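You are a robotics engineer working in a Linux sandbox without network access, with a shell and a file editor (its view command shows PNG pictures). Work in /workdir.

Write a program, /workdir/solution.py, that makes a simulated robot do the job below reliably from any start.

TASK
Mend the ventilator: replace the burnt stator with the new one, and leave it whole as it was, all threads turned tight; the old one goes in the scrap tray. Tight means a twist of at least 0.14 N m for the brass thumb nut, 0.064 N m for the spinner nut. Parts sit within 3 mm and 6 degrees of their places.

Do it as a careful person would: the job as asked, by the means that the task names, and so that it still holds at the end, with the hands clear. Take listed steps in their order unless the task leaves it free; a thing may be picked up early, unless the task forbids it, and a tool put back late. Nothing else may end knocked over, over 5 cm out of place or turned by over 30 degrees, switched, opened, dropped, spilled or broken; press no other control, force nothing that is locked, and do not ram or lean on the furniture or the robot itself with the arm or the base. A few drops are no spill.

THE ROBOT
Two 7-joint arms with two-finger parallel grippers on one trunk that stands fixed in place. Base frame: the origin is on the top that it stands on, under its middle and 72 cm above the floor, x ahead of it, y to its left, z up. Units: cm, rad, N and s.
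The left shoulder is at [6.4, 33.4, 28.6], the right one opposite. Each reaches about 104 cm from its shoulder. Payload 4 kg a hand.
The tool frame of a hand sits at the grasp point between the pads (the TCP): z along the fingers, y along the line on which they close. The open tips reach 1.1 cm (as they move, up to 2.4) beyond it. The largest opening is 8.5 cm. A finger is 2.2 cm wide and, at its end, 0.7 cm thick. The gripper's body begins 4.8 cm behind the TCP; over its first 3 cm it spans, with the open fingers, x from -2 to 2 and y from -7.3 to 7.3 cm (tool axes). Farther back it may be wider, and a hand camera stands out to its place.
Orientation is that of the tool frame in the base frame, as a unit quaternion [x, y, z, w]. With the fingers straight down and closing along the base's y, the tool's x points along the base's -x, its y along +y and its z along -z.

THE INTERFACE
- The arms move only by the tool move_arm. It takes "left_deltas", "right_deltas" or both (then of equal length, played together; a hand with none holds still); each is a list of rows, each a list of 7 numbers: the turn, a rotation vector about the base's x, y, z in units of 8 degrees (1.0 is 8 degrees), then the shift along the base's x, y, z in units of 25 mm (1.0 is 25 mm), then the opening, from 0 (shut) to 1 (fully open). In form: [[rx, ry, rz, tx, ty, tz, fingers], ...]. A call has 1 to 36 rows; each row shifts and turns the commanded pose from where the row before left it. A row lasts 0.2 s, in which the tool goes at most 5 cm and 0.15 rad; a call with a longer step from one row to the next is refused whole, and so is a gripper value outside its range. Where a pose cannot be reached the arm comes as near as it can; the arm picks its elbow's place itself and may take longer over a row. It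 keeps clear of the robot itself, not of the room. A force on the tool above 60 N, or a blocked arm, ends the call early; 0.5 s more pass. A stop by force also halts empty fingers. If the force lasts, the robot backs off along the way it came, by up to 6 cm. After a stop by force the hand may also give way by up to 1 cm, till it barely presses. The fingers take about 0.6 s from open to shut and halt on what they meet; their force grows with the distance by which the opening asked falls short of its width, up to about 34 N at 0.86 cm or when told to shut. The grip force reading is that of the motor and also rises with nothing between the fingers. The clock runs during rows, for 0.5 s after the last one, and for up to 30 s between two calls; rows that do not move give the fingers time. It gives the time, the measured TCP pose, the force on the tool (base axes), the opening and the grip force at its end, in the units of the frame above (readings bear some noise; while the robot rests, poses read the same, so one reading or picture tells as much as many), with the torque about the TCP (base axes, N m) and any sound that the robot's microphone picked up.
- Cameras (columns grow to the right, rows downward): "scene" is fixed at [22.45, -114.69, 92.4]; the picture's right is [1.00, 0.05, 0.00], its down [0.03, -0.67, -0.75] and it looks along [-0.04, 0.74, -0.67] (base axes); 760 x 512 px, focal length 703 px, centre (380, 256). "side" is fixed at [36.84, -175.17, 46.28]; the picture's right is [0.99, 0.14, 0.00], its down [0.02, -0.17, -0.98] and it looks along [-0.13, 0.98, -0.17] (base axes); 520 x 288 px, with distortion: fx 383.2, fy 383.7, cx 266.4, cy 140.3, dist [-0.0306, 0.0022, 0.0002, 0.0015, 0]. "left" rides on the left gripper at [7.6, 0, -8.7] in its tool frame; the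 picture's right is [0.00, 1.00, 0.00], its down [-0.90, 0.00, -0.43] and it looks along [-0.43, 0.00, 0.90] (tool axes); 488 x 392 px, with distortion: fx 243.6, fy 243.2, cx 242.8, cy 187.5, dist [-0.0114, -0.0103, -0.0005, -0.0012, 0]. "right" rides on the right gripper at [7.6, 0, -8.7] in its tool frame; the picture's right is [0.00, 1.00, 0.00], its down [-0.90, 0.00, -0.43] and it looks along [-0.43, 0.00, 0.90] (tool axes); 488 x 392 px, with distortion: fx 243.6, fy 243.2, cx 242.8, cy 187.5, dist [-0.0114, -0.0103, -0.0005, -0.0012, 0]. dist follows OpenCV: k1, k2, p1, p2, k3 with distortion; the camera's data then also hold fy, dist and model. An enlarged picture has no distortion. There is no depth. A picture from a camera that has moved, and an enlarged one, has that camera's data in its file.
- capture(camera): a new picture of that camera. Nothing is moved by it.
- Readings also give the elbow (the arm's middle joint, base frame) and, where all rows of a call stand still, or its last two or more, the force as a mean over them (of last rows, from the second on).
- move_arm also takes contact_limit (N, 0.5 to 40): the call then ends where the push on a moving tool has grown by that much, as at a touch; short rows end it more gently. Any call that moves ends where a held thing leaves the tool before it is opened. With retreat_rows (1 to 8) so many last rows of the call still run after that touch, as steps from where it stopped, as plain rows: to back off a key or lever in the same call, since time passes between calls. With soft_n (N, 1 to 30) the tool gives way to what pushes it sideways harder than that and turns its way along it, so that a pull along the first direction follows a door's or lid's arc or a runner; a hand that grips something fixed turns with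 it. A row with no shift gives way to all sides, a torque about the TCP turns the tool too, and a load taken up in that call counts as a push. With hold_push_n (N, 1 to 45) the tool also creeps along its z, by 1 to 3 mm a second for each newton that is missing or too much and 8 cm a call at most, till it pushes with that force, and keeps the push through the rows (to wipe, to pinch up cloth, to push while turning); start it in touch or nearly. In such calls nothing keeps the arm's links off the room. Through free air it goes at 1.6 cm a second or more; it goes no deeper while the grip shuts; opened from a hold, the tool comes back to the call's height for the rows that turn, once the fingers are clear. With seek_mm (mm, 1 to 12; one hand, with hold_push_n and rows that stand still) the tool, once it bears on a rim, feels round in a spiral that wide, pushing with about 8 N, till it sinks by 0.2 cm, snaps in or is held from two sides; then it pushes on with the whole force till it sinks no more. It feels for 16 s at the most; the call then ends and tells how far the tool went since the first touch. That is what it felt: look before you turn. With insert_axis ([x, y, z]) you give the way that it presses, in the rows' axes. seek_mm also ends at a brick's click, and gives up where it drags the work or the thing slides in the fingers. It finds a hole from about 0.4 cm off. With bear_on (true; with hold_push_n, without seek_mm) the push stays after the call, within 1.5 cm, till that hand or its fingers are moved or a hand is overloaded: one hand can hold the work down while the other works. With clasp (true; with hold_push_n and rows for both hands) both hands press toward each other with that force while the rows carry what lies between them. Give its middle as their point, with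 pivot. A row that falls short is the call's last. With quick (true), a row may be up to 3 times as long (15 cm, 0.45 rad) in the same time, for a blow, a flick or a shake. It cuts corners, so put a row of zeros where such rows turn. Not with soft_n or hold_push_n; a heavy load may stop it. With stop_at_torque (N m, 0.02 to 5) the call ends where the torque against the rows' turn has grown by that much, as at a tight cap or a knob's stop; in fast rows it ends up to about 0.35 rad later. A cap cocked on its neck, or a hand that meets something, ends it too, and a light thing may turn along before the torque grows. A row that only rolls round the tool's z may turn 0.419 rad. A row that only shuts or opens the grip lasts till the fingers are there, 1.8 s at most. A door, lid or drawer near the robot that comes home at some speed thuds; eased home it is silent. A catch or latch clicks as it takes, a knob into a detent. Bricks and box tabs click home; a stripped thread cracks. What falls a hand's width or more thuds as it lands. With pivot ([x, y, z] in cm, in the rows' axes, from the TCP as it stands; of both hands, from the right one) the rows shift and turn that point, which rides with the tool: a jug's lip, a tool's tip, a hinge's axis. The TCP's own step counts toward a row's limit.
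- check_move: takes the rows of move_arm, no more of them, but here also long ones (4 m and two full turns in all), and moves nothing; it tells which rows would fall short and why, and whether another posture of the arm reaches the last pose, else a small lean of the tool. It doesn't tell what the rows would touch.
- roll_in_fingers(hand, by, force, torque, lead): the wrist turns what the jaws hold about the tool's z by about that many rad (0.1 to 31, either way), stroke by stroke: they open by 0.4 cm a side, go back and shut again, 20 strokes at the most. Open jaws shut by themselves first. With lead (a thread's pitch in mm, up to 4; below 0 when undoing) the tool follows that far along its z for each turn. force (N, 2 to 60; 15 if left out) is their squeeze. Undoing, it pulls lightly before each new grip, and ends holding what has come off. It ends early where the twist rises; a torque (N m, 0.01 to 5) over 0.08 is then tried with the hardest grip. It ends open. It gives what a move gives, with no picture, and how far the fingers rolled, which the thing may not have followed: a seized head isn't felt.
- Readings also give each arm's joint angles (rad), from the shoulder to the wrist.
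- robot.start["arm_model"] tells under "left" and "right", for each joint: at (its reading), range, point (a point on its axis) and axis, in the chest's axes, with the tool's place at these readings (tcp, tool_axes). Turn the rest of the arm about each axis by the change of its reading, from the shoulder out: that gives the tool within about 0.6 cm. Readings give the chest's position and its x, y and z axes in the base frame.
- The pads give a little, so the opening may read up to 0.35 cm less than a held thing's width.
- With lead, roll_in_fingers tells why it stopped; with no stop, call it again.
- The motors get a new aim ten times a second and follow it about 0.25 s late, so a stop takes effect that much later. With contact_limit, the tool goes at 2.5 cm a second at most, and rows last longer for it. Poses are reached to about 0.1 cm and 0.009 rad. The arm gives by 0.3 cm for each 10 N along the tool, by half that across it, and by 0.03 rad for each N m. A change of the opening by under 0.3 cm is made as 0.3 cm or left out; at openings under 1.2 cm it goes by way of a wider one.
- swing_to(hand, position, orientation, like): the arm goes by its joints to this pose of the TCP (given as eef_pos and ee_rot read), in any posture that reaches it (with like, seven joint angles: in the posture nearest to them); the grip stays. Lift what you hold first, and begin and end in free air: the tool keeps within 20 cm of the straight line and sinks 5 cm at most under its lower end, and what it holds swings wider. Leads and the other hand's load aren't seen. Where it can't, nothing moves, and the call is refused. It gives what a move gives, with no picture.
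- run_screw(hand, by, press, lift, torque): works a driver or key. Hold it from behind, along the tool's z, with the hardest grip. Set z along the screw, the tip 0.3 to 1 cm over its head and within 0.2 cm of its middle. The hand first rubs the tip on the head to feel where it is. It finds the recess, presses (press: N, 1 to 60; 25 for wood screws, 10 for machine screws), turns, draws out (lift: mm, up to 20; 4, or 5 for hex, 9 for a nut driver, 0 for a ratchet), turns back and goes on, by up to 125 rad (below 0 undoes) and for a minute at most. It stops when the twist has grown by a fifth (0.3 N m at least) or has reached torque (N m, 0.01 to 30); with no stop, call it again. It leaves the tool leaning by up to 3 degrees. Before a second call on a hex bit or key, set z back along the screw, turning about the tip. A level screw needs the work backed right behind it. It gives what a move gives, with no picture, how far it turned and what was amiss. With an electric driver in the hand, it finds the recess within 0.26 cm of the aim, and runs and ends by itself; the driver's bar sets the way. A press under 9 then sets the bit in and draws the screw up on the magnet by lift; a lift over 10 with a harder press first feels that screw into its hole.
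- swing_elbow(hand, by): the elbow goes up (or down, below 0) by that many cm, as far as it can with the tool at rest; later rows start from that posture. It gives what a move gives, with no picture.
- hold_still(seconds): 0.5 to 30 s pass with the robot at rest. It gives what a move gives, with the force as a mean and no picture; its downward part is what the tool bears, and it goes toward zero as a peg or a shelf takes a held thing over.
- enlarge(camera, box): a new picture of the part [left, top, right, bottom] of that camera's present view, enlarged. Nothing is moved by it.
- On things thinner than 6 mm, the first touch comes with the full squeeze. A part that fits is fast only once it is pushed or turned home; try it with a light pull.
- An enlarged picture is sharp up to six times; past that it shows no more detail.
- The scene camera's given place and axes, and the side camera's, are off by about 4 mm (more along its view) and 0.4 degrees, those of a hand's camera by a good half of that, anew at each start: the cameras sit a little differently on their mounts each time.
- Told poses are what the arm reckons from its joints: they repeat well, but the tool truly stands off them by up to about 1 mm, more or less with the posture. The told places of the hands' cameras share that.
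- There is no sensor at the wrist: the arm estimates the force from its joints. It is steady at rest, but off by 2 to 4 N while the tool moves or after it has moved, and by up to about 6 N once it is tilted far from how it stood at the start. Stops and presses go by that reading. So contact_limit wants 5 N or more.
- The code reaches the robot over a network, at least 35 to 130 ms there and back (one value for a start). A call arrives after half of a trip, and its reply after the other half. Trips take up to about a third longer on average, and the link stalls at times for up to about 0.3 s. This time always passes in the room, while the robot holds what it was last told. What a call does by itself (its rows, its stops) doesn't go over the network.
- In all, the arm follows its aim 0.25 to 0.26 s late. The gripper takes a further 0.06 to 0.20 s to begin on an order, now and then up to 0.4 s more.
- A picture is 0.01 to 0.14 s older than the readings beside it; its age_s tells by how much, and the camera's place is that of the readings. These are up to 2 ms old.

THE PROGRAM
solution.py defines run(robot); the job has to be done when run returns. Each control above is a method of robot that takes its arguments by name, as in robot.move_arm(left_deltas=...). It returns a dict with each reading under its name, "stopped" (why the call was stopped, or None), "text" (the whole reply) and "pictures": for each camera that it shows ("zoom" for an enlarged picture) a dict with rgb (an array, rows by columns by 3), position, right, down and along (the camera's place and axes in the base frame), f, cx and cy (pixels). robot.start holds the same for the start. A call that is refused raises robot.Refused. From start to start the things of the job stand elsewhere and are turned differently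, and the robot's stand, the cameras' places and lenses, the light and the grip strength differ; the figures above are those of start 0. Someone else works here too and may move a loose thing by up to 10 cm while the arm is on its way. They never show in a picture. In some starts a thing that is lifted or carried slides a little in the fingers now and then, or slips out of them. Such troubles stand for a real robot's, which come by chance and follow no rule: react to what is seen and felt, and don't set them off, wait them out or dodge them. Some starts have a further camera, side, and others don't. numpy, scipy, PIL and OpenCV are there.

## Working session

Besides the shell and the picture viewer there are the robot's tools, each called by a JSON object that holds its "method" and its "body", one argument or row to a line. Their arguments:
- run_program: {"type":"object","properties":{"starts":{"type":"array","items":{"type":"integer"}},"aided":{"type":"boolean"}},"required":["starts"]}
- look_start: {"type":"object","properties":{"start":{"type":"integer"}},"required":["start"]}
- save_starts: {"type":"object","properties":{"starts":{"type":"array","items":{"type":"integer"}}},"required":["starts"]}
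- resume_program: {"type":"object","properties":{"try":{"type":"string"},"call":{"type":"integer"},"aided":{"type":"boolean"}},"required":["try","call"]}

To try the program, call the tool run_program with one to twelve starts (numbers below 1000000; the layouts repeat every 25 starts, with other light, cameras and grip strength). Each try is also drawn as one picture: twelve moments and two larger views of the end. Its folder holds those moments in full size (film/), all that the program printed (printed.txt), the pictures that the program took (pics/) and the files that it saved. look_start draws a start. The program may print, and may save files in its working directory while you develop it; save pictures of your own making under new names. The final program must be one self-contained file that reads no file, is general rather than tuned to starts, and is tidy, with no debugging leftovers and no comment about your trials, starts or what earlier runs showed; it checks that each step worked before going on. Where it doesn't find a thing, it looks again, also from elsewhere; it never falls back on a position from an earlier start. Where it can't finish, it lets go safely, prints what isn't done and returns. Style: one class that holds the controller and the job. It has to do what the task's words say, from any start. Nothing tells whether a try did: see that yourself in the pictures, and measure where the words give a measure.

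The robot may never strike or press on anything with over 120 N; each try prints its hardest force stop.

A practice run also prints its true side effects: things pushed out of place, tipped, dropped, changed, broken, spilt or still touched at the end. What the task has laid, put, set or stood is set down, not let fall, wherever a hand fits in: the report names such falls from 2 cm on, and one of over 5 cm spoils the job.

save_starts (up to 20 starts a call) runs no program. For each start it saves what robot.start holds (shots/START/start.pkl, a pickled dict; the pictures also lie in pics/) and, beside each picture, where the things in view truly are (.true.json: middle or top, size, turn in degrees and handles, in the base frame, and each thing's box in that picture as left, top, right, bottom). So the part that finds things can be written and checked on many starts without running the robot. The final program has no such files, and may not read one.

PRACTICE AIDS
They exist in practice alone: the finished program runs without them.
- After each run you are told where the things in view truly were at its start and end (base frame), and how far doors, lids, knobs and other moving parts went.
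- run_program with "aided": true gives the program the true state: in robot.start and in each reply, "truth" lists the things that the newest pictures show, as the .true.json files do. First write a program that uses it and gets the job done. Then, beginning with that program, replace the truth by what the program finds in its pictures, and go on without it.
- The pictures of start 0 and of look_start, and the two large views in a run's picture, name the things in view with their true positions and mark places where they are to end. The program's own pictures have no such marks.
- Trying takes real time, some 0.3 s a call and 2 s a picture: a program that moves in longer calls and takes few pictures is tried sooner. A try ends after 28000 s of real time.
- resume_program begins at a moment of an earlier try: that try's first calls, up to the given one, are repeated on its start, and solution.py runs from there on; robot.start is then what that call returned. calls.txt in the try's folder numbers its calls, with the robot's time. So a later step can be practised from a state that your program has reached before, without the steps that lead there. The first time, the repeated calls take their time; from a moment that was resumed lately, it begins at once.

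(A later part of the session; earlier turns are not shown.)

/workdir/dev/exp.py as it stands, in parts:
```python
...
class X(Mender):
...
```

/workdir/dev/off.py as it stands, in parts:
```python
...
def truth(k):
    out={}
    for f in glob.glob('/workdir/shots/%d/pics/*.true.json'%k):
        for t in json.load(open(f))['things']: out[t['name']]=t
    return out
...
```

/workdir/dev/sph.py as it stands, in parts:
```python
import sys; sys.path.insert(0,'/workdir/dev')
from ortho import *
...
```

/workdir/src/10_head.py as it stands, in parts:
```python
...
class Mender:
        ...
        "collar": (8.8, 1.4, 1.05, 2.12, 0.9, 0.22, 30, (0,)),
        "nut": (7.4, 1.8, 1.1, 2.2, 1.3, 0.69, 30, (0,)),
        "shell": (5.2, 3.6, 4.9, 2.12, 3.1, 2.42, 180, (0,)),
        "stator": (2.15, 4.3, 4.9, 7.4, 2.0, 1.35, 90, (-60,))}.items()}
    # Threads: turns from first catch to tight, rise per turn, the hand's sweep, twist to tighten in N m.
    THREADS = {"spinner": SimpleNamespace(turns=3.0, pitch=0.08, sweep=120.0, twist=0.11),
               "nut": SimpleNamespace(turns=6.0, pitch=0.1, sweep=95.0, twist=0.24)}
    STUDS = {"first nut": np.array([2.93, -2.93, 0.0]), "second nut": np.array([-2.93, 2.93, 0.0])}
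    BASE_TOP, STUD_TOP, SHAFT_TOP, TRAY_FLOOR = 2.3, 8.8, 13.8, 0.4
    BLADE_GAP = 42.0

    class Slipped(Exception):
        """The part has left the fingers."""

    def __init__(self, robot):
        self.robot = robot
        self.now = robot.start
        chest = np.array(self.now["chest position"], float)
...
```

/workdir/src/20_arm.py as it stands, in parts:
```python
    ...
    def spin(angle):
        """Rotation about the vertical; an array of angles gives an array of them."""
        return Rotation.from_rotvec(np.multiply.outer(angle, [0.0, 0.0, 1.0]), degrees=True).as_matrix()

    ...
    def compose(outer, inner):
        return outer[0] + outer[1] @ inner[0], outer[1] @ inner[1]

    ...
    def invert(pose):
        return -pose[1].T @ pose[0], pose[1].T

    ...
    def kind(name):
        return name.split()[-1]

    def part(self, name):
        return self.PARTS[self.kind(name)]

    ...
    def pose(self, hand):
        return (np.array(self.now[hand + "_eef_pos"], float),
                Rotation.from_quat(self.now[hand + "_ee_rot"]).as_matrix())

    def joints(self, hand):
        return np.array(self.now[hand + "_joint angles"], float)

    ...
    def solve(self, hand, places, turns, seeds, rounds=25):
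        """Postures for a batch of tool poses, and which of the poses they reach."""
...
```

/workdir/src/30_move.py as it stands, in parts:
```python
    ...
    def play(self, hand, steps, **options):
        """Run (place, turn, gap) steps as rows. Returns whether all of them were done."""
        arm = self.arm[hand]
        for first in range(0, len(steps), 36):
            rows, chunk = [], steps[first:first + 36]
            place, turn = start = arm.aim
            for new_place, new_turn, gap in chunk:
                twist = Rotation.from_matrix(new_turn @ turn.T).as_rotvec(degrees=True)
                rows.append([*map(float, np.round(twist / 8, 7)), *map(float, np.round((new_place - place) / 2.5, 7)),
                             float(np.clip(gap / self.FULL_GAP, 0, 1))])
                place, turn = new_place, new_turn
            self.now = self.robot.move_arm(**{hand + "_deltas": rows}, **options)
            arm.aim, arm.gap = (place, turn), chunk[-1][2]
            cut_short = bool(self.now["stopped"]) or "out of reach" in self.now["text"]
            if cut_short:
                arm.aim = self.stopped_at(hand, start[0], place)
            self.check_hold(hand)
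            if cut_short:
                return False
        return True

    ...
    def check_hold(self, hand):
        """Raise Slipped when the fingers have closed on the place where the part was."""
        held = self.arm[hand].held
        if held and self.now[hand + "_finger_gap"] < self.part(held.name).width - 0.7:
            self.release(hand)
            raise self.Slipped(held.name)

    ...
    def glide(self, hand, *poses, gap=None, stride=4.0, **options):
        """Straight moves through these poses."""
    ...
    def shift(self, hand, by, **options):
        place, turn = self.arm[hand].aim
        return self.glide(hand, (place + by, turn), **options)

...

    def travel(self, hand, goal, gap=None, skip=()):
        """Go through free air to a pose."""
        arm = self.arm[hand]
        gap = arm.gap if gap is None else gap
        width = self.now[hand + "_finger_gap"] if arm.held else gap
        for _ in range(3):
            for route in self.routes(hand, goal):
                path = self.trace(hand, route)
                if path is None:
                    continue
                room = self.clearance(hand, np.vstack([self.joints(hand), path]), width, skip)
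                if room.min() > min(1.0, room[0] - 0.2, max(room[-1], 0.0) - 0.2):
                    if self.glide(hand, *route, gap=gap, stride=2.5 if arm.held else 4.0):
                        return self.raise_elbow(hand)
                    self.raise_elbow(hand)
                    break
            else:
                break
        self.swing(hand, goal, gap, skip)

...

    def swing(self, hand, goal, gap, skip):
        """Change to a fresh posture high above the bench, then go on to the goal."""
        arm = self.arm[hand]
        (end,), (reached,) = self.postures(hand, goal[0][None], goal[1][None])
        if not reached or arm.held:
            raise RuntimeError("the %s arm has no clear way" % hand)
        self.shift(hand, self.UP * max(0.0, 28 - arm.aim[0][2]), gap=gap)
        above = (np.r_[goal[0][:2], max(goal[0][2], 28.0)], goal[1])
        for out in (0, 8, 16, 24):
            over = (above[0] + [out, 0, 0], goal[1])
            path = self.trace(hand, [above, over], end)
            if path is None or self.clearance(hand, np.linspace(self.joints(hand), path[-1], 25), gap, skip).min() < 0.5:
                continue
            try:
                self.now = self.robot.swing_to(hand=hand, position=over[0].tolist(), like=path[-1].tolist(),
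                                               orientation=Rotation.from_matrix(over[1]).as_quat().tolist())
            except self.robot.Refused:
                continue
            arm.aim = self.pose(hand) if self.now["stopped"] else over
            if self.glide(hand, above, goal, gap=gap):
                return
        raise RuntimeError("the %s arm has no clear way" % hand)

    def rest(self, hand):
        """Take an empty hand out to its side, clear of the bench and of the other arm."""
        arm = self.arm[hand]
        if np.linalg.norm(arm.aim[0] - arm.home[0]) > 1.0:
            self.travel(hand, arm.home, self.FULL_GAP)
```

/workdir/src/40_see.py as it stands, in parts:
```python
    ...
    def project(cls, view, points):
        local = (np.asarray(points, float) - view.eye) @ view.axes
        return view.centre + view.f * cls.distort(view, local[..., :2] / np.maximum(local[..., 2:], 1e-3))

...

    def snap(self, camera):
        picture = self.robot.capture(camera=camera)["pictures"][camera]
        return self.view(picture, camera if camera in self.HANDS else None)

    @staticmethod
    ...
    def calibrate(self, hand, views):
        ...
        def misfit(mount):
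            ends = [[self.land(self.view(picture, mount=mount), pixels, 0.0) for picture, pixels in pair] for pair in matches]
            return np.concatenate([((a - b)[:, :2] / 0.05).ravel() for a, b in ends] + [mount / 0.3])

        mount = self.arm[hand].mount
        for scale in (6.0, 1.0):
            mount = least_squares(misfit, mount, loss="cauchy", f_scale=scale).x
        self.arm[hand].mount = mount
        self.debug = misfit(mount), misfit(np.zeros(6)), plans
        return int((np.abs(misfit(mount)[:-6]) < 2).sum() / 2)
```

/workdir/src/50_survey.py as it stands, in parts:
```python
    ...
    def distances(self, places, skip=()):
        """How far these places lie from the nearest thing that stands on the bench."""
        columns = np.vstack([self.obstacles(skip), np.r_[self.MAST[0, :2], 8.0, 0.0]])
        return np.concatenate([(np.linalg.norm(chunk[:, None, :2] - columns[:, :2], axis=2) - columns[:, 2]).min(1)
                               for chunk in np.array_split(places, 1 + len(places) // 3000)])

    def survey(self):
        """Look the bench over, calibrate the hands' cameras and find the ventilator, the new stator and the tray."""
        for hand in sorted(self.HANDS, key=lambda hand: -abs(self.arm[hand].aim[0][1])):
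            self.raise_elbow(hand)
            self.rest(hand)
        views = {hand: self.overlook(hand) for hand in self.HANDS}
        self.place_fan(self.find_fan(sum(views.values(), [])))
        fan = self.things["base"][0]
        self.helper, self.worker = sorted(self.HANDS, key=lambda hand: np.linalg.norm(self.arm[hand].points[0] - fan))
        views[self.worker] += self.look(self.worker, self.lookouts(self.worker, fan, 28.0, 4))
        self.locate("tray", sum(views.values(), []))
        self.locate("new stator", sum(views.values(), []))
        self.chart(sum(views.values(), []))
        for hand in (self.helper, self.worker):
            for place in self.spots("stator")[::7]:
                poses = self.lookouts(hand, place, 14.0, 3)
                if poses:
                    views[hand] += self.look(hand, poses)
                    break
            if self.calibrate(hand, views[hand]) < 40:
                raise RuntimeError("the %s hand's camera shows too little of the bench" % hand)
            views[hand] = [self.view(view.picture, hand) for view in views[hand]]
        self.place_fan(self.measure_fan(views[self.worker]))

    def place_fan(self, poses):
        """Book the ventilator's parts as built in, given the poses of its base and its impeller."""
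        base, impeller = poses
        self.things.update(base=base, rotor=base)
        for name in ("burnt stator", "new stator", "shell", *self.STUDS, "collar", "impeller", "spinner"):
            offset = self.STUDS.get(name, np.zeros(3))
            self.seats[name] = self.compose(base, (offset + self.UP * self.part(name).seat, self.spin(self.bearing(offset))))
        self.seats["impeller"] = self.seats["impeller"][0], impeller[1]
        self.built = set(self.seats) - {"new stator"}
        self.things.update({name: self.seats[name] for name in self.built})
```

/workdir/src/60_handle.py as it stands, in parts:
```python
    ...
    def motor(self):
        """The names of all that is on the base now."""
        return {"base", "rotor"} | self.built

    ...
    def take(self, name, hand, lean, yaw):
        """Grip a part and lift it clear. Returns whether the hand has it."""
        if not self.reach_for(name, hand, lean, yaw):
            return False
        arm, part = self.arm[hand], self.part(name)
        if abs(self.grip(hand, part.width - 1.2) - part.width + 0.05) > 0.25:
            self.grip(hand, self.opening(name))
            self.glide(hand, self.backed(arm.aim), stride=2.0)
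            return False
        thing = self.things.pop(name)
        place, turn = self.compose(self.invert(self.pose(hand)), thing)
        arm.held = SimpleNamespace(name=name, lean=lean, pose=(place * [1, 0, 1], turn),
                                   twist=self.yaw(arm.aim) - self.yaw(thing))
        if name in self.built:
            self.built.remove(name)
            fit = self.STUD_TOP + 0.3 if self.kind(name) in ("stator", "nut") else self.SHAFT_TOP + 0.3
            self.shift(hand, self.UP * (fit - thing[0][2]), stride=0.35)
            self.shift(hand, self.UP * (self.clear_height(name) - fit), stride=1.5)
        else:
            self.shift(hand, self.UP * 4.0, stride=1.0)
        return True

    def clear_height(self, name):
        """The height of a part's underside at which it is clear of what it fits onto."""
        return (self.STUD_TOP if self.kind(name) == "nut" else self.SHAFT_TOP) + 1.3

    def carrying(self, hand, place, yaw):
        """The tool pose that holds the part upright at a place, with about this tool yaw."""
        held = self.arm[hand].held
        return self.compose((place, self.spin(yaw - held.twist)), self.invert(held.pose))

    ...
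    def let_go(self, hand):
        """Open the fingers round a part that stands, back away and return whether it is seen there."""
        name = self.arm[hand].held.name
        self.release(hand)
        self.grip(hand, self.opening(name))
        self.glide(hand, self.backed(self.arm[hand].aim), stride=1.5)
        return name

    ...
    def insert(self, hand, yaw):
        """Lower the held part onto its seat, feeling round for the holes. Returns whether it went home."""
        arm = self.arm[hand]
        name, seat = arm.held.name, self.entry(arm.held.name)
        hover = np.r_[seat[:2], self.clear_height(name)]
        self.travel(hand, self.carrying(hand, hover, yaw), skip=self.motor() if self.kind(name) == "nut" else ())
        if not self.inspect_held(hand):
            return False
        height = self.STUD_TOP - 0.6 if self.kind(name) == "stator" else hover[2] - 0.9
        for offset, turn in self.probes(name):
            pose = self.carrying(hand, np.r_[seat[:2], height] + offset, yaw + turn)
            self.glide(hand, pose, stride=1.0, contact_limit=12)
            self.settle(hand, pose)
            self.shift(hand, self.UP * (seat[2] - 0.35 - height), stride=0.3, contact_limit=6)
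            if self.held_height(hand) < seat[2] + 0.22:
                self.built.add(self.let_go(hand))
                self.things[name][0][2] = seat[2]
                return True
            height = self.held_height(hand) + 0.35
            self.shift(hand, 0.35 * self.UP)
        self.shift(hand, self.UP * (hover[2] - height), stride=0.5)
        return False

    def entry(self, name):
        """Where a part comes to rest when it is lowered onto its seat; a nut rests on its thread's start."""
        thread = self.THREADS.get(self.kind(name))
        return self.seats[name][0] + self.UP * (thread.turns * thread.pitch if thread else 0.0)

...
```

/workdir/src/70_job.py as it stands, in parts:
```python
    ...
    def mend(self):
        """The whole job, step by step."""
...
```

```bash
cd /workdir && cat src/70_job.py dev/off.py dev/mont.py
```

```text
    # ------------------------------------------------------------------ threads

    def stroke_yaw(self, name):
        """The worker's easiest yaw for the middle of the strokes that turn a nut."""
        yaws, ease = self.grips(name, self.worker, 0)
        for end in (-0.5, 0.5):
            pose = self.grip_pose(name, np.tile(self.things[name][0], (len(yaws), 1)),
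                                  yaws + end * self.THREADS[self.kind(name)].sweep, 0)
            ease = ease + self.ease(self.worker, *pose, self.opening(name), self.motor())
        if len(yaws):
            roll = self.postures(self.worker, *self.grip_pose(name, self.things[name][0], yaws, 0))[0][:, 6]
            ease[np.abs(roll) > 2.9 - np.radians(self.THREADS[self.kind(name)].sweep) / 2] = -np.inf
        if not np.isfinite(ease).any():
            raise RuntimeError("no hand can turn the %s" % name)
        return yaws[np.argmax(ease)]

    def bar_blades(self, yaw):
        """Put the helper's shut fingers between two blades, so that the rotor cannot turn."""
        fan, hand = self.things["base"][0], self.helper
        sweep = yaw + np.linspace(-0.5, 0.5, 5) * self.THREADS["spinner"].sweep
        rival = self.spheres(self.worker, self.postures(self.worker, *self.grip_pose(
            "spinner", np.tile(self.seats["spinner"][0], (5, 1)), sweep, 0))[0], self.opening("spinner"))
        poses = []
        for gap, skew, lean in product((0, 120, 240), (0, -15, 15, -30, 30), (50, 40, 60)):
            side = self.yaw(self.things["impeller"]) + self.BLADE_GAP + gap
            turn = self.tool(side + skew, lean)
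            poses.append((fan + 7.2 * self.heading(side) + 10.3 * self.UP - self.tip(0) * turn[:, 2], turn, abs(skew) / 60))
        places, turns, skews = map(np.array, zip(*poses))
        ease = self.ease(hand, places, turns, 0.0, self.motor(), rival) - skews
        if not np.isfinite(ease).any():
            raise RuntimeError("no hand can hold the impeller")
        pose = places[np.argmax(ease)], turns[np.argmax(ease)]
        self.travel(hand, (pose[0] + 4.0 * self.UP - 4.0 * pose[1][:, 2], pose[1]), 0.0)
        if not self.glide(hand, pose, stride=0.5, contact_limit=9):
            self.free_blades()
            raise RuntimeError("the fingers did not get between the blades")

    def free_blades(self):
        self.shift(self.helper, 4.0 * self.UP - 4.0 * self.arm[self.helper].aim[1][:, 2], stride=1.0)
        self.rest(self.helper)

    def start_turning(self, name):
        """Set the worker's open fingers round a nut on its thread and return their yaw."""
        for _ in range(4):
            yaw = self.stroke_yaw(name)
            if self.reach_for(name, self.worker, 0, yaw):
                if name == "spinner":
                    self.bar_blades(yaw)
                return yaw
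            if name not in self.built:
                return None
        raise RuntimeError("the fingers did not get round the %s" % name)

    def stop_turning(self, name, yaw):
        """Take the hands off a nut."""
        pose = self.grip_pose(name, self.things[name][0], yaw, 0)
        if name == "spinner":
            self.free_blades()
        self.glide(self.worker, pose, gap=self.part(name).width + 0.8)
        self.glide(self.worker, self.backed(pose), stride=1.5)

    def wind(self, name, yaw, turns, squeeze):
        """Turn a nut stroke by stroke, following its thread; turns above zero undo it."""
        thread, width = self.THREADS[self.kind(name)], self.part(name).width
        place, rows = self.things[name][0], int(np.ceil(thread.sweep / 24))
        yaws = yaw + np.sign(turns) * thread.sweep * np.linspace(-0.5, 0.5, rows + 1)
        self.glide(self.worker, self.grip_pose(name, place, yaws[0], 0), gap=width + 0.7)
        steps = []
        for _ in range(int(np.ceil(abs(turns) * 360 / (0.97 * thread.sweep)))):
            steps += [(*self.grip_pose(name, place, angle, 0), width - squeeze) for angle in yaws]
            steps.append((*steps[-1][:2], width + 0.7))
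            place[2] = np.clip(place[2] + np.sign(turns) * thread.pitch * thread.sweep / 360,
                               self.seats[name][0][2], self.entry(name)[2])
            steps += [(*self.grip_pose(name, place, angle, 0), width + 0.7) for angle in yaws[-2::-1]]
        if not self.play(self.worker, steps):
            raise RuntimeError("the hand was stopped while turning the %s" % name)

    def comes_off(self, name, yaw):
        """Try a nut with a light pull and leave it where it was."""
        hand, width = self.worker, self.part(name).width
        pose = self.grip_pose(name, self.things[name][0], yaw, 0)
        self.glide(hand, pose, gap=width + 0.7)
        self.grip(hand, width - 1.0)
        free = self.shift(hand, 0.6 * self.UP, stride=0.1, contact_limit=6)
        self.glide(hand, pose, stride=0.2)
        self.grip(hand, width + 0.7)
        return free

    def undo(self, name):
        """Unscrew a nut and stand it on the bench."""
        yaw = self.start_turning(name)
        for turns in (self.THREADS[self.kind(name)].turns + 0.3, 0.7, 1.5, 3.0):
            self.wind(name, yaw, turns, 0.6)
            if self.comes_off(name, yaw):
                self.stop_turning(name, yaw)
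                return self.park(name)
        raise RuntimeError("the %s does not come off" % name)

    def tighten(self, name, yaw):
        """Run a nut down and turn it until the twist has risen. Returns whether it is tight."""
        hand, thread = self.worker, self.THREADS[self.kind(name)]
        self.wind(name, yaw, 0.5 - thread.turns if name == "spinner" else -thread.turns, 0.4)
        for _ in range(8):
            self.glide(hand, self.grip_pose(name, self.things[name][0], yaw + 43, 0), gap=self.part(name).width + 0.7)
            self.now = self.robot.roll_in_fingers(hand=hand, by=1.5, force=15.0, torque=thread.twist)
            self.arm[hand].aim, self.arm[hand].gap = self.pose(hand), self.now[hand + "_finger_gap"]
            if "torque asked for" in (self.now["stopped"] or ""):
                self.things[name][0][2] = self.seats[name][0][2]
                return not self.comes_off(name, yaw)
        return False

    def screw_on(self, name):
        """Put a nut on its thread and tighten it."""
        for _ in range(3):
            self.install(name)
            yaw = self.start_turning(name)
            if yaw is None:
                continue
            tight = self.tighten(name, yaw)
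            self.stop_turning(name, yaw)
            if tight:
                return
            self.things[name][0][2] = self.entry(name)[2]
            self.undo(name)
        raise RuntimeError("the %s does not get tight" % name)

    # ------------------------------------------------------------------ the job

    def attempts(self, name, step):
        """Repeat a step with a part until it reports success; a part that slips is looked for again."""
        for _ in range(10):
            try:
                if step():
                    return
            except self.Slipped:
                self.recover(name)
        raise RuntimeError("handling the %s failed again and again" % name)

    def park(self, name):
        """Take a part off the motor and stand it on the bench."""
        def step():
            if name in self.built:
                grip, landing = self.plan_parking(name)
                if self.take(name, *grip):
                    self.put_aside(grip[0], landing)
            return name not in self.built
        self.attempts(name, step)

    def scrap(self, name):
        """Stand a part in the tray."""
        def step():
            if self.in_tray(name):
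                return True
            place, turn = self.things["tray"]
            goal = (place + self.UP * self.TRAY_FLOOR, turn)
            plan = self.plan_carry(name, goal, self.ways(name), False)
            if plan is None and name not in self.built:
                plan = self.plan_carry(name, goal, self.ways(name, False), False)
            grip, landing = plan or self.plan_parking(name)
            if self.take(name, *grip):
                if not (plan and self.lay_in_tray(grip[0], landing[1])):
                    self.put_aside(grip[0], None if plan else landing)
            return False
        self.attempts(name, step)

    def lay_in_tray(self, hand, yaw):
        """Check where the tray is now and lower the held part into it. Returns whether it was let go."""
        name, before = self.arm[hand].held.name, self.things["tray"]
        self.travel(hand, self.backed(self.carrying(hand, before[0] + 4.0 * self.UP, yaw)))
        if not self.inspect_tray(hand):
            return False
        tray = self.things["tray"]
        place, yaw = tray[0] + self.UP * self.TRAY_FLOOR, yaw + self.wrap(self.yaw(tray) - self.yaw(before), 90)
        if not np.isfinite(self.grip_ease(name, hand, self.arm[hand].held.lean, place, np.array([yaw]))[0]):
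            return False
        if not self.set_down(hand, place, yaw):
            return False
        if not (self.inspect(hand, name) and self.inspect_tray(hand)):
            self.search(name)
        return True

    def in_tray(self, name):
        return np.abs(self.compose(self.invert(self.things["tray"]), self.things[name])[0]).max() < 2.8

    def install(self, name):
        """Fetch a part from the bench and seat it on the motor."""
        def step():
            if name in self.built:
                return True
            plan = self.plan_carry(name, self.seats[name], self.ways(name), True)
            if plan is None:
                grip, landing = self.plan_parking(name, self.onward(name))
                if self.take(name, *grip):
                    self.put_aside(grip[0], landing)
                return False
            (hand, lean, yaw), (place, end_yaw) = plan
            self.rest(self.other(hand))
            before = self.yaw(self.seats[name])
            self.travel(hand, self.backed(self.grip_pose(name, place, end_yaw, lean)), self.opening(name))
            self.inspect_seat(hand, name)
            if self.take(name, hand, lean, yaw):
                twist = self.arm[hand].held.twist
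                seat_yaw = end_yaw - twist + self.wrap(self.yaw(self.seats[name]) - end_yaw + twist, self.part(name).period)
                if not self.insert(hand, seat_yaw + twist):
                    self.put_aside(hand)
                elif not self.inspect(hand, name):
                    self.search(name)
            return False
        self.attempts(name, step)

    def mend(self):
        """The whole job, step by step."""
        self.survey()
        self.things["room for the impeller"] = self.plan_parking("impeller")[1][0], np.eye(3)
        self.undo("spinner")
        del self.things["room for the impeller"]
        self.park("impeller")
        self.park("collar")
        for name in self.STUDS:
            self.undo(name)
        self.park("shell")
        self.scrap("burnt stator")
        self.install("new stator")
        self.install("shell")
        for name in self.STUDS:
            self.screw_on(name)
        self.install("collar")
        self.install("impeller")
        self.screw_on("spinner")
        for hand in self.HANDS:
            self.rest(hand)
"offline access to the program's class"
import glob,json,pickle,types,numpy as np,cv2,sys,os
from PIL import Image
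src=''.join(open(f).read() for f in sorted(glob.glob('/workdir/src/*.py')))
mod=types.ModuleType('sol'); exec(compile(src,'sol','exec'),mod.__dict__); Mender=mod.Mender
class Bot:
    class Refused(Exception): pass
    def __init__(s,k): s.start=pickle.load(open('/workdir/shots/%d/start.pkl'%k,'rb'))
def load(f):
    p=json.load(open(f[:-4]+'.json')); p={k:(np.array(v) if isinstance(v,list) else v) for k,v in p.items()}; p['rgb']=np.array(Image.open(f).convert('RGB')); return p
def truth(k):
    out={}
    for f in glob.glob('/workdir/shots/%d/pics/*.true.json'%k):
        for t in json.load(open(f))['things']: out[t['name']]=t
    return out
def show(ims,cols=3,out='/workdir/pics/m.png'):
    ims=[np.repeat(i[...,None],3,2) if i.ndim==2 else i for i in ims]
    H=max(i.shape[0] for i in ims);W=max(i.shape[1] for i in ims)
    M=np.zeros((H*((len(ims)+cols-1)//cols),W*min(cols,len(ims)),3),np.uint8)
    for k,i in enumerate(ims): M[H*(k//cols):H*(k//cols)+i.shape[0],W*(k%cols):W*(k%cols)+i.shape[1]]=i
    cv2.imwrite(out,M[...,::-1])
import sys
from PIL import Image, ImageDraw
import glob,os
def mont(files,cols=3,out='/workdir/pics/m.png',w=None):
    ims=[Image.open(f).convert('RGB') for f in files]
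    if w: ims=[i.resize((w,int(i.height*w/i.width)),Image.LANCZOS) for i in ims]
    W=max(i.width for i in ims);H=max(i.height for i in ims)
    M=Image.new('RGB',(W*min(cols,len(ims)),H*((len(ims)+cols-1)//cols)))
    for k,i in enumerate(ims):
        ImageDraw.Draw(i).text((3,3),os.path.basename(files[k])[:-4],fill=(255,0,255))
        M.paste(i,(W*(k%cols),H*(k//cols)))
    M.save(out)
if __name__=='__main__':
    a=sys.argv[1:]
    cols=int(a[0]); w=int(a[1]) or None
    mont(a[2:],cols,w=w)
```

View /workdir/start0/pics/000_scene.png

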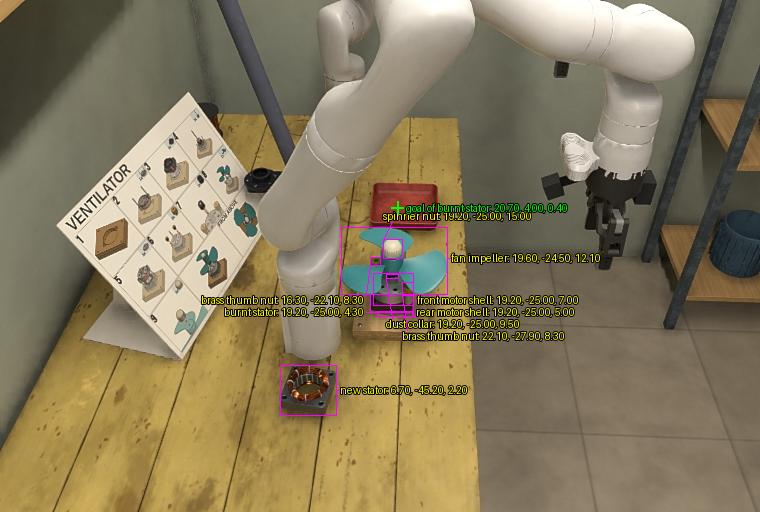

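```bash
cd /workdir && ls runs && ls runs/018*/pics | head -50 && ls runs/017*/pics | head -50; cat shots/0/pics/000_scene.true.json | head -c 3000; cat dev/exp.py
```

```text
002_start1
004_start8
005_start8
006_start8
007_start8
008_start8
009_start8
010_start8
011_start8
012_start8
013_start8
014_start8
015_start0
015_start17
015_start2
015_start3
015_start4
015_start9
016_start8
017_start8
018_start8
019_start8
321_scene.json
321_scene.png
327_left.json
327_left.png
329_left.json
329_left.png
332_left.json
332_left.png
336_left.json
336_left.png
340_left.json
340_left.png
344_left.json
344_left.png
353_left.json
353_left.png
356_left.json
356_left.png
357_scene.json
357_scene.png
358_zoom.json
358_zoom.png
370_scene.json
370_scene.png
371_zoom.json
371_zoom.png
374_scene.json
374_scene.png
375_zoom.json
375_zoom.png
383_scene.json
383_scene.png
384_zoom.json
384_zoom.png
393_scene.json
393_scene.png
394_zoom.json
394_zoom.png
256_right.json
256_right.png
258_right.json
258_right.png
261_right.json
261_right.png
268_right.json
268_right.png
274_scene.json
274_scene.png
276_right.json
276_right.png
279_right.json
279_right.png
283_right.json
283_right.png
285_right.json
285_right.png
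287_right.json
287_right.png
288_scene.json
288_scene.png
289_zoom.json
289_zoom.png
292_right.json
292_right.png
296_right.json
296_right.png
300_right.json
300_right.png
304_right.json
304_right.png
308_right.json
308_right.png
312_right.json
312_right.png
313_scene.json
313_scene.png
314_zoom.json
314_zoom.png
318_scene.json
318_scene.png
{"time_s": 0.0, "things": [{"name": "rear motor shell", "centre": [19.2, -25.0, 5.0], "size": [7.4, 7.4, 7.6], "yaw": 90.0, "tilt": 0, "foot_top_z": [1.2, 8.8], "box": [377, 311, 412, 316]}, {"name": "new stator", "centre": [6.7, -45.2, 2.2], "size": [7.4, 7.4, 4.3], "yaw": 171.0, "tilt": 0, "foot_top_z": [0.0, 4.3], "box": [280, 365, 336, 415]}, {"name": "front motor shell", "centre": [19.2, -25.0, 7.0], "size": [7.4, 7.4, 3.6], "yaw": 90.0, "tilt": 0, "foot_top_z": [5.2, 8.8], "box": [373, 273, 413, 305]}, {"name": "fan impeller", "centre": [19.6, -24.5, 12.1], "size": [17.9, 18.0, 3.4], "yaw": 90.0, "tilt": 0, "foot_top_z": [10.4, 13.8], "box": [341, 227, 447, 294]}, {"name": "dust collar", "centre": [19.2, -25.0, 9.5], "size": [2.1, 2.1, 1.4], "yaw": 90.0, "tilt": 0, "foot_top_z": [8.8, 10.2], "box": [386, 274, 398, 278]}, {"name": "brass thumb nut", "centre": [22.1, -27.9, 8.3], "size": [2.2, 2.2, 1.8], "yaw": 90.0, "tilt": 0, "foot_top_z": [7.4, 9.2], "box": [402, 282, 413, 295]}, {"name": "brass thumb nut", "centre": [16.3, -22.1, 8.3], "size": [2.2, 2.2, 1.8], "yaw": 90.0, "tilt": 0, "foot_top_z": [7.4, 9.2], "box": [370, 257, 380, 265]}, {"name": "spinner nut", "centre": [19.2, -25.0, 15.0], "size": [3.2, 3.2, 2.3], "yaw": 90.0, "tilt": 0, "foot_top_z": [13.8, 16.1], "box": [383, 239, 402, 258]}, {"name": "burnt stator", "centre": [19.2, -25.0, 4.3], "size": [7.4, 7.4, 4.3], "yaw": 90.0, "tilt": 0, "foot_top_z": [2.2, 6.5],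 "box": [370, 294, 413, 312]}, {"name": "scrap tray", "top": [20.7, 4.0, 0.4], "size": [12.4, 12.4], "yaw": -90.0}]}import pickle
from PIL import Image
class X(Mender):
    def outline(self,name,thing): return [thing]
    def log(s,h,tag=''):
        r=s.now; R=s.pose(h)[1]
        extra=[l for l in r['text'].split('\n') if not any(l.startswith(k) for k in ('left_','right_','chest','time','left joints','right joints'))]
        print(tag,'t',r['time'],r[h+'_eef_pos'],'yaw',round(s.bearing(R[:,0]),1),'F',r[h+'_force'],'T',r[h+'_wrist_torque'],'gap',r[h+'_finger_gap'],(r['stopped'] or '')[:70],[e[:200] for e in extra if e!=r['stopped']] or '')
    def tr(s,*names):
        out=[t for t in s.now.get('truth',[]) if any(n in t['name'] for n in names)]
        print('    ',' | '.join('%s %s y%s t%s'%(t['name'][:9],t.get('centre'),t['yaw'],t.get('tilt')) for t in out)); return out
    def keep(s,name,pic):
        pickle.dump(pic,open(name+'.pkl','wb')); Image.fromarray(pic['rgb']).save(name+'.png')
    def cap(s,cam,name=None):
        r=s.robot.capture(camera=cam); s.now=dict(s.now,truth=r.get('truth',[]))
        if name: s.keep(name,r['pictures'][cam])
        return r['pictures'][cam]
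    def see(s,P,name,half,cam='scene'):
        pic=s.cap(cam); v=s.view(pic); u=s.project(v,P); w=half*pic['f']/((np.array(P)-pic['position'])@pic['along']); H,W=pic['rgb'].shape[:2]; hh=w*H/W
        r=s.robot.enlarge(camera=cam,box=[int(max(0,u[0]-w)),int(max(0,u[1]-hh)),int(min(W,u[0]+w)),int(min(H,u[1]+hh))]); s.keep(name,r['pictures']['zoom'])
    def to(s,h,p,R=None,**k):
        return s.glide(h,(np.array(p,float),s.arm[h].aim[1] if R is None else R),**k)
    def sw(s,h,p,R):
        p=np.array(p,float); q,ok=s.postures(h,p[None],R[None])
        s.now=s.robot.swing_to(hand=h,position=p.tolist(),orientation=Rotation.from_matrix(R).as_quat().tolist(),like=q[0].tolist()); s.arm[h].aim=(p,R); print('swing',ok,s.now[h+'_joint angles'])
    def roll(s,h,by,**k):
        s.now=s.robot.roll_in_fingers(hand=h,by=by,**k); s.arm[h].aim=s.pose(h); s.arm[h].gap=s.now[h+'_finger_gap']; s.log(h,'roll')
    def strokes(s,h,n,sign,op,cl,dz,**k):
        rows=[]
        for i in range(n):
            rows+=[[0,0,0,0,0,0,cl/8.5]]+[[0,0,sign*2.99,0,0,dz/2.5/4/n,cl/8.5]]*4+[[0,0,0,0,0,0,op/8.5]]+[[0,0,-sign*2.99,0,0,0,op/8.5]]*4
        s.now=s.robot.move_arm(**{h+'_deltas':rows},**k); s.arm[h].aim=(s.arm[h].aim[0]+s.UP*dz,s.arm[h].aim[1]); s.arm[h].gap=op
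        if s.now['stopped']: s.arm[h].aim=s.pose(h)
        s.log(h,'strokes')
```

```bash
cd /workdir && ls runs/018*/*.png runs/017*/*.png runs/014*/*.png runs/009*/*.png runs/010*/*.png | xargs -n1 basename | tr '\n' ' '; python3 dev/mont.py 4 0 $(ls runs/018_start8/pics/3{27,29,32,36,40,44,53,56}_left.png) $(ls runs/017_start8/pics/2{56,61,76,87}_right.png)
```

```text
film.png u0.png u1.png u2.png u3.png u4.png u5.png film.png v0.png v1.png v2.png v3.png v4.png v5.png film.png w0.png w1.png w2.png w3.png w4.png w5.png w6.png w7.png w8.png w9.png wa.png wb.png wc.png wd.png we.png a0.png a1.png a2.png a3.png a4.png a5.png a6.png b0.png b1.png b2.png b3.png b4.png b5.png c0.png c1.png c2.png c3.png film.png film.png n0.png n1.png n2.png n3.png n4.png n5.png n6.png s0.png s1.png s2.png s3.png s4.png s5.png 
```

View /workdir/pics/m.png

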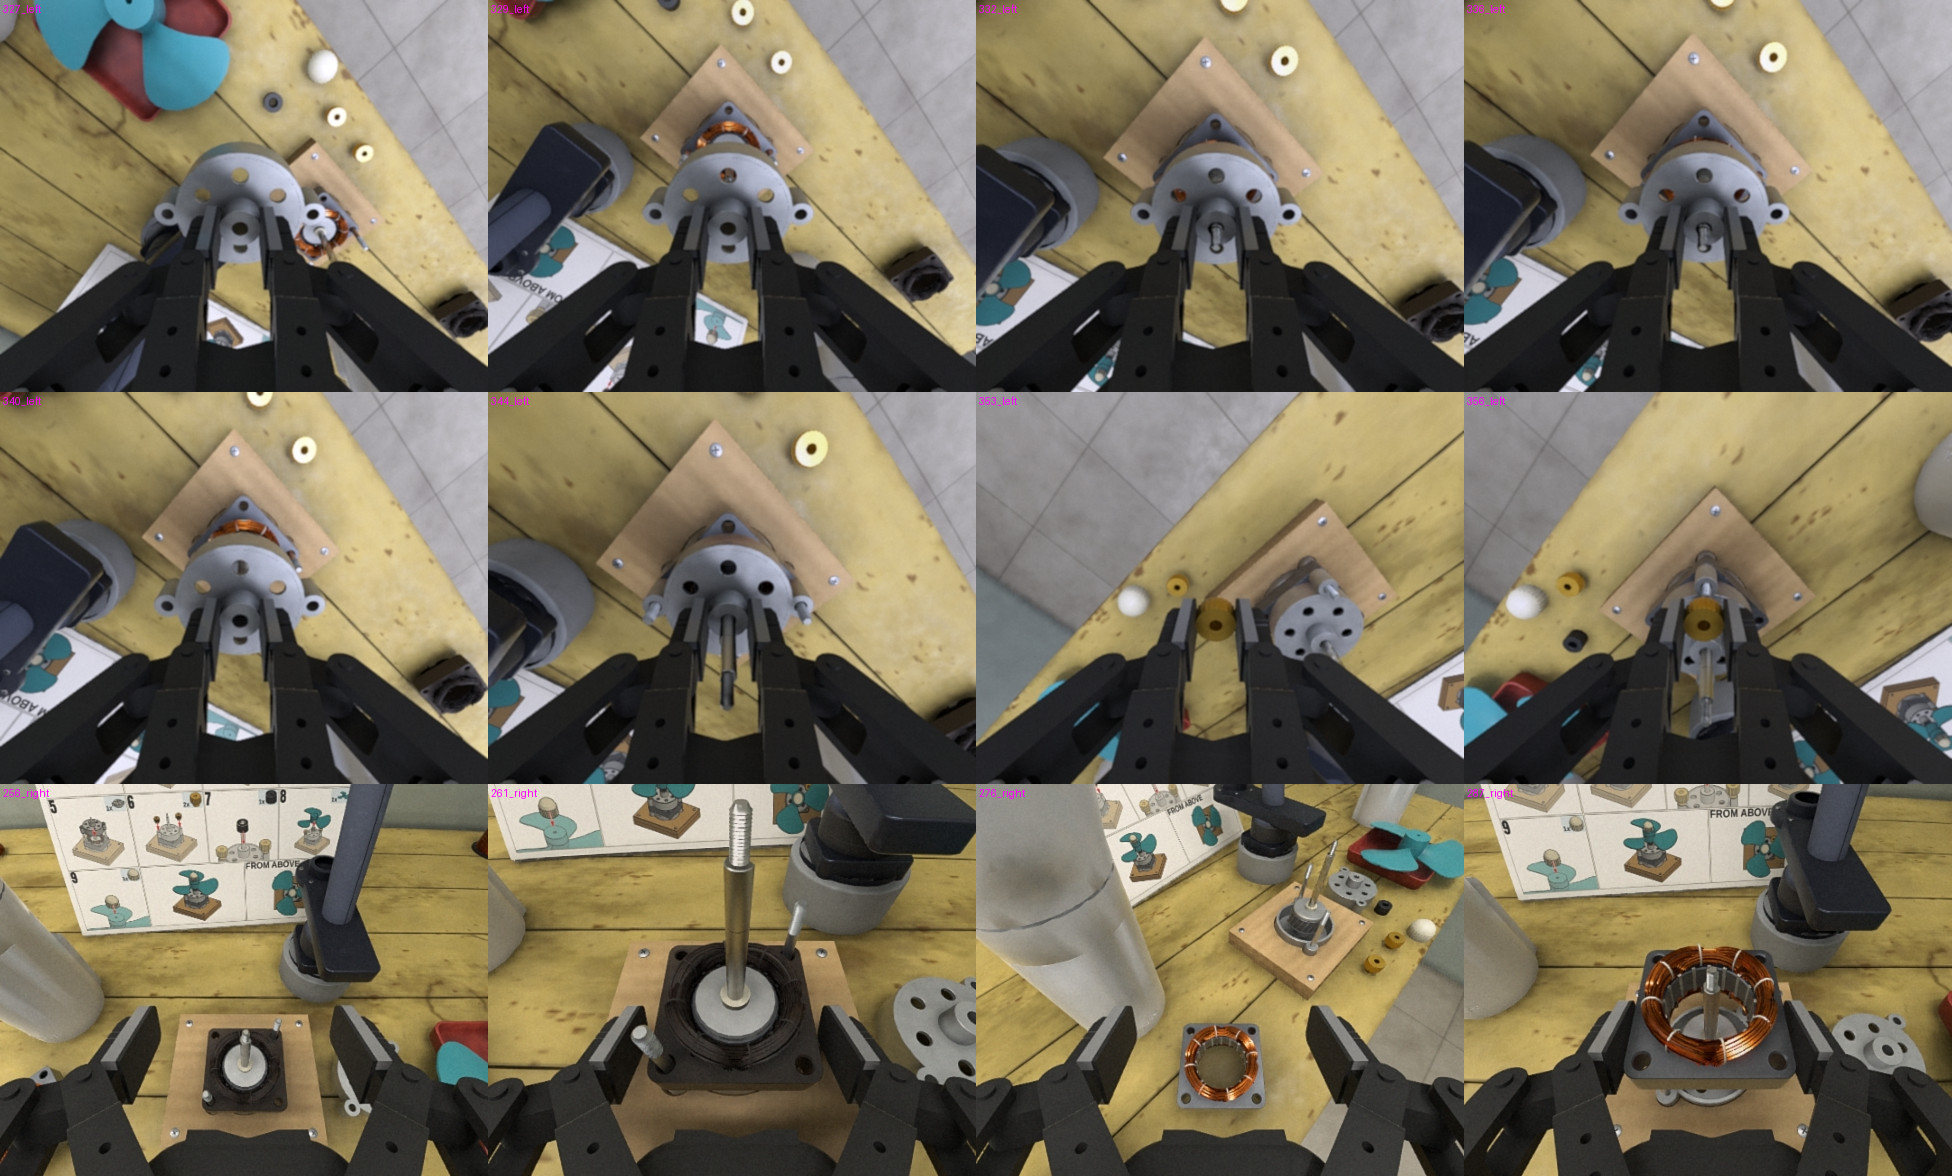

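```bash
cd /workdir && cat runs/018_start8/pics/357_scene.json; echo; cat runs/018_start8/pics/358_zoom.json; echo; cat runs/018_start8/pics/356_left.json; echo
python3 - <<'E'
import re
def sub(f,a,b,n=1):
    s=open(f).read(); assert s.count(a)>=1,(f,a); open(f,'w').write(s.replace(a,b) if n==0 else s.replace(a,b,n))
sub('src/40_see.py',"        self.debug = misfit(mount), misfit(np.zeros(6)), plans\n","")
sub('src/40_see.py','''    def snap(self, camera):
        picture = self.robot.capture(camera=camera)["pictures"][camera]
        return self.view(picture, camera if camera in self.HANDS else None)
''','''    def pause(self, hand):
        """Let the arm come to rest."""
        self.now = self.robot.hold_still(seconds=0.5)
        self.check_hold(hand)

    def snap(self, hand):
        self.pause(hand)
        return self.view(self.robot.capture(camera=hand)["pictures"][hand], hand)

    def zoom(self, hand, middle, radius):
        """An enlarged picture of what lies within a radius of a point."""
        self.pause(hand)
        start = self.robot.start
        lens = self.view(start["pictures"][hand], hand)
        then = np.array(start[hand + "_eef_pos"]), Rotation.from_quat(start[hand + "_ee_rot"]).as_matrix()
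        point = self.compose(then, self.compose(self.invert(self.pose(hand)), (middle, np.eye(3))))[0]
        size = np.array(lens.rgb.shape[1::-1])
        half = size * np.clip(radius * lens.f[0] / np.linalg.norm(point - lens.eye) / size[1], 1 / 12, 1 / 2)
        pixel = np.clip(self.project(lens, point), half, size - half)
        box = np.r_[pixel - half, pixel + half].round().astype(int).tolist()
        return self.view(self.robot.enlarge(camera=hand, box=box)["pictures"]["zoom"], hand)
''')
sub('src/50_survey.py',"self.things.update({name: self.seats[name] for name in self.built})","self.things.update({name: (self.seats[name][0].copy(), self.seats[name][1]) for name in self.built})")
sub('src/50_survey.py','''        self.place_fan(self.measure_fan(views[self.worker]))
''','''        self.place_fan(self.measure_fan(views[self.worker]))
        self.bare[:] = False
        self.chart(sum(views.values(), []))
''')
sub('src/60_handle.py','''            self.shift(hand, self.UP * (self.clear_height(name) - fit), stride=1.5)
''','''            self.shift(hand, self.UP * (self.CLEAR - fit), stride=1.5)
''')
sub('src/60_handle.py','''    def clear_height(self, name):
        """The height of a part's underside at which it is clear of what it fits onto."""
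        return (self.STUD_TOP if self.kind(name) == "nut" else self.SHAFT_TOP) + 1.3

''','')
sub('src/60_handle.py','"""Open the fingers round a part that stands, back away and return whether it is seen there."""','"""Open the fingers round a part that stands, back away and return its name."""')
sub('src/60_handle.py','''        hover = np.r_[seat[:2], self.clear_height(name)]
        self.travel(hand, self.carrying(hand, hover, yaw), skip=self.motor() if self.kind(name) == "nut" else ())
        if not self.inspect_held(hand):
            return False
        height = self.STUD_TOP - 0.6 if self.kind(name) == "stator" else hover[2] - 0.9
''','''        self.travel(hand, self.carrying(hand, np.r_[seat[:2], self.CLEAR], yaw))
        if not self.inspect_held(hand):
            return False
        height = {"stator": self.STUD_TOP - 0.6, "nut": self.STUD_TOP + 0.4}.get(self.kind(name), self.SHAFT_TOP + 0.4)
        self.glide(hand, self.carrying(hand, np.r_[seat[:2], self.CLEAR], yaw), stride=1.0)
''')
sub('src/60_handle.py',"self.shift(hand, self.UP * (hover[2] - height), stride=0.5)","self.shift(hand, self.UP * (self.CLEAR - height), stride=0.5)")
sub('src/10_head.py',"    BASE_TOP, STUD_TOP, SHAFT_TOP, TRAY_FLOOR = 2.3, 8.8, 13.8, 0.4\n","    BASE_TOP, STUD_TOP, SHAFT_TOP, CLEAR, TRAY_FLOOR = 2.3, 8.8, 13.8, 15.2, 0.4\n")
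sub('src/70_job.py',"            before = self.yaw(self.seats[name])\n","")
sub('src/30_move.py','def travel(self, hand, goal, gap=None, skip=()):','def travel(self, hand, goal, gap=None):')
sub('src/30_move.py','path]), width, skip)','path]), width)')
sub('src/30_move.py','self.swing(hand, goal, gap, skip)','self.swing(hand, goal, gap)')
sub('src/30_move.py','def swing(self, hand, goal, gap, skip):','def swing(self, hand, goal, gap):')
sub('src/30_move.py','25), gap, skip).min()','25), gap).min()')
E
cat > dev/fake.py <<'E'
"kinematic stand-in for checking plans and logic offline"
import sys,time,traceback
sys.path.insert(0,'/workdir/dev')
from off import *
from scipy.spatial.transform import Rotation
class Fake(Bot):
    def bind(s,m):
        s.m=m; s.t=0; s.calls=0; s.st={h:dict(q=m.joints(h),pose=m.pose(h),gap=8.5) for h in m.HANDS}; s.tight=set(); s.low=9; s.swings=0; s.elbows=0
    def reply(s,stopped=None,text=''):
        s.calls+=1; r=dict(stopped=stopped,text=text,time=s.t)
        for h,a in s.st.items():
            r[h+'_eef_pos']=a['pose'][0].copy(); r[h+'_ee_rot']=Rotation.from_matrix(a['pose'][1]).as_quat(); r[h+'_joint angles']=a['q']; r[h+'_finger_gap']=a['gap']; r[h+'_force']=[0,0,0]; r[h+'_wrist_torque']=[0,0,0]
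        return r
    def between(s,h):
        m=s.m; a=m.arm[h]
        if a.held: return a.held.name
        p=s.st[h]['pose'][0]
        for n,(pl,t) in m.things.items():
            if m.kind(n) in m.PARTS and 'room' not in n and np.linalg.norm((p-pl)[:2])<(2.5 if 'stator' in n else 0.8) and 0.3<p[2]-pl[2]-m.part(n).floor<3: return n
    def move_arm(s,left_deltas=None,right_deltas=None,contact_limit=None,**k):
        m=s.m; h='left' if left_deltas else 'right'; a=s.st[h]; rows=left_deltas or right_deltas; assert len(rows)<=36
        s.t+=0.6
        for r in rows:
            r=np.array(r); tw=np.radians(r[:3]*8); sh=r[3:6]*2.5
            p,R=a['pose']; roll=np.linalg.norm(np.cross(tw,R[:,2]))<1e-3
            assert np.linalg.norm(sh)<=5 and np.linalg.norm(tw)<=(0.419 if roll else 0.15),(r,)
            new=(p+sh,Rotation.from_rotvec(tw).as_matrix()@R); s.t+=0.2
            q,ok=m.solve(h,new[0][None],new[1][None],a['q'][None])
            if not ok[0]: print('   OUT OF REACH',h,new[0].round(1)); return s.reply(None,'out of reach')
            n=s.between(h); held=m.arm[h].held
            if contact_limit and held:
                pl=m.compose(new,held.pose)[0]; floor=0.0
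                if np.linalg.norm((pl-m.seats[n][0])[:2])<0.5: floor=m.entry(n)[2]
                elif np.linalg.norm((pl-m.things['tray'][0])[:2])<3: floor=0.4
                if pl[2]<floor and sh[2]<0:
                    a['pose']=(new[0]+[0,0,floor-pl[2]],new[1]); a['q']=q[0]; return s.reply('force changed')
            if contact_limit and not held and n in s.tight and sh[2]>0 and a['gap']<m.part(n).width+0.1: return s.reply('force changed')
            a['pose'],a['q']=new,q[0]; g=r[6]*8.5
            if n and g<m.part(n).width and a['gap']>=m.part(n).width-0.1: g=m.part(n).width-0.05
            a['gap']=g
        return s.reply()
    def hold_still(s,seconds): s.t+=seconds; return s.reply()
    def roll_in_fingers(s,hand,**k): s.tight.add(s.between(hand)); s.t+=12; return s.reply('the twist rose to the torque asked for')
    def swing_elbow(s,hand,by):
        a=s.st[hand]; q=a['q'].copy(); s.elbows+=1
        for f in np.linspace(1,0,12):
            sd=q.copy(); sd[2]*=0.75; qq,ok=s.m.solve(hand,a['pose'][0][None],a['pose'][1][None],sd[None])
            if ok[0]: q=qq[0]
        a['q']=q; s.t+=3; return s.reply()
    def swing_to(s,hand,position,orientation,like):
        s.st[hand].update(q=np.array(like),pose=(np.array(position),Rotation.from_quat(orientation).as_matrix())); s.t+=5; s.swings+=1; return s.reply()
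class Dry(Mender):
    verbose=False
    def snap(s,h): return types.SimpleNamespace(picture=None)
    def view(s,*a): return None
    def calibrate(s,h,v): print('  calib views',h,len(v),end=';'); return 99
    def find_fan(s,v):
        c=np.array(s.T['burnt stator']['centre'])*[1,1,0]; return (c,np.eye(3)),(c,np.eye(3))
    measure_fan=find_fan
    def locate(s,n,v):
        c=s.find_fan(0)[0][0]
        if n=='tray': s.things[n]=(c+[1.5,29,0],np.eye(3))
        else: t=s.T[n]; s.things[n]=(np.array(t['centre'])*[1,1,0],s.spin(t['yaw']))
    def chart(s,v):
        c=s.things['base'][0]; X,Y=s.cells[...,0],s.cells[...,1]; s.columns=np.zeros((0,4))
        s.bare=(X<c[0]+14)&(X>-9)&(np.abs(Y)<75)&(s.distances(s.cells.reshape(-1,3)).reshape(X.shape)>1)
        s.columns=np.array([(x,y,1.8,h) for x,h in((-11,6),(-14,14),(-18,25)) for y in np.arange(c[1]-22,c[1]+22,2.5)])
    def inspect(s,h,n): return True
    def inspect_held(s,h): return True
    def inspect_seat(s,h,n): return True
    def inspect_tray(s,h): return True
    def take(s,n,h,lean,yaw):
        if s.verbose: print('\n  take',n,h,lean,round(yaw),s.things[n][0].round(1),end='')
        s.takes.append('%s:%s%s'%(n[:3]+n[-2:],h[0],lean or '')); return super().take(n,h,lean,yaw)
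if __name__=='__main__':
    Dry.verbose='-v' in sys.argv
    for k in [int(a) for a in sys.argv[1:] if a!='-v']:
        t0=time.time(); b=Fake(k); m=Dry(b); b.bind(m); m.T=truth(k); m.takes=[]
        print(k,m.T['burnt stator']['centre'][:2],m.T.get('new stator',{}).get('centre'),end='')
        try: m.mend(); res='ok'
        except Exception as e:
            res='FAIL '+repr(e)
            if not isinstance(e,RuntimeError) or Dry.verbose: traceback.print_exc()
        print(' ->',res,'t',round(b.t),'calls',b.calls,'swings',b.swings,'elbows',b.elbows,'cpu',round(time.time()-t0),'takes',len(m.takes),' '.join(t for t in m.takes if 'or:' in t or '8' in t),flush=True)
E
OMP_NUM_THREADS=1 python3 dev/fake.py -v 0
```

```text
{"position": [70.66, 53.53, 56.21], "right": [-0.7895, 0.6138, 0.0], "down": [0.2782, 0.3578, -0.8914], "along": [-0.5472, -0.7037, -0.4532], "f": 632.1, "cx": 380.0, "cy": 256.0, "age_s": 0.025}
{"position": [70.66, 53.53, 56.21], "right": [-0.7895, 0.6138, 0.0], "down": [0.2782, 0.3578, -0.8914], "along": [-0.5472, -0.7037, -0.4532], "f": 10113.7, "cx": 244.0, "cy": -80.0, "age_s": 0.021}
{"position": [22.61, -18.07, 21.14], "right": [-0.7081, -0.7062, 0.0013], "down": [-0.6369, 0.6394, 0.4307], "along": [-0.3049, 0.3041, -0.9025], "f": 243.6, "cx": 242.8, "cy": 187.5, "fy": 243.2, "dist": [-0.0114, -0.0103, -0.0005, -0.0012, 0], "model": "radial", "age_s": 0.041}
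0 [19.2, -25.0] [6.7, -45.2, 2.2]  calib views right 7;  calib views left 11;
  take spinner left 0 0 [ 19.2 -25.   14. ]
  take impeller left 0 0 [ 19.2 -25.   10.4]
  take collar left 0 330 [ 19.2 -25.    8.8]
  take first nut left 0 -45 [ 22.1 -27.9   8. ]
  take second nut left 0 -45 [ 16.3 -22.1   8. ]
  take shell left 0 45 [ 19.2 -25.    5.2] -> FAIL RuntimeError('the left arm has no clear way') t 501 calls 162 swings 2 elbows 20 cpu 3 takes 6 Traceback (most recent call last):
  File "/workdir/dev/fake.py", line 80, in <module>
    try: m.mend(); res='ok'
         ~~~~~~^^
  File "sol", line 1103, in mend
  File "sol", line 1030, in park
  File "sol", line 1016, in attempts
  File "sol", line 1028, in step
  File "sol", line 842, in put_aside
  File "sol", line 823, in set_down
  File "sol", line 413, in travel
  File "sol", line 426, in swing
RuntimeError: the left arm has no clear way
```

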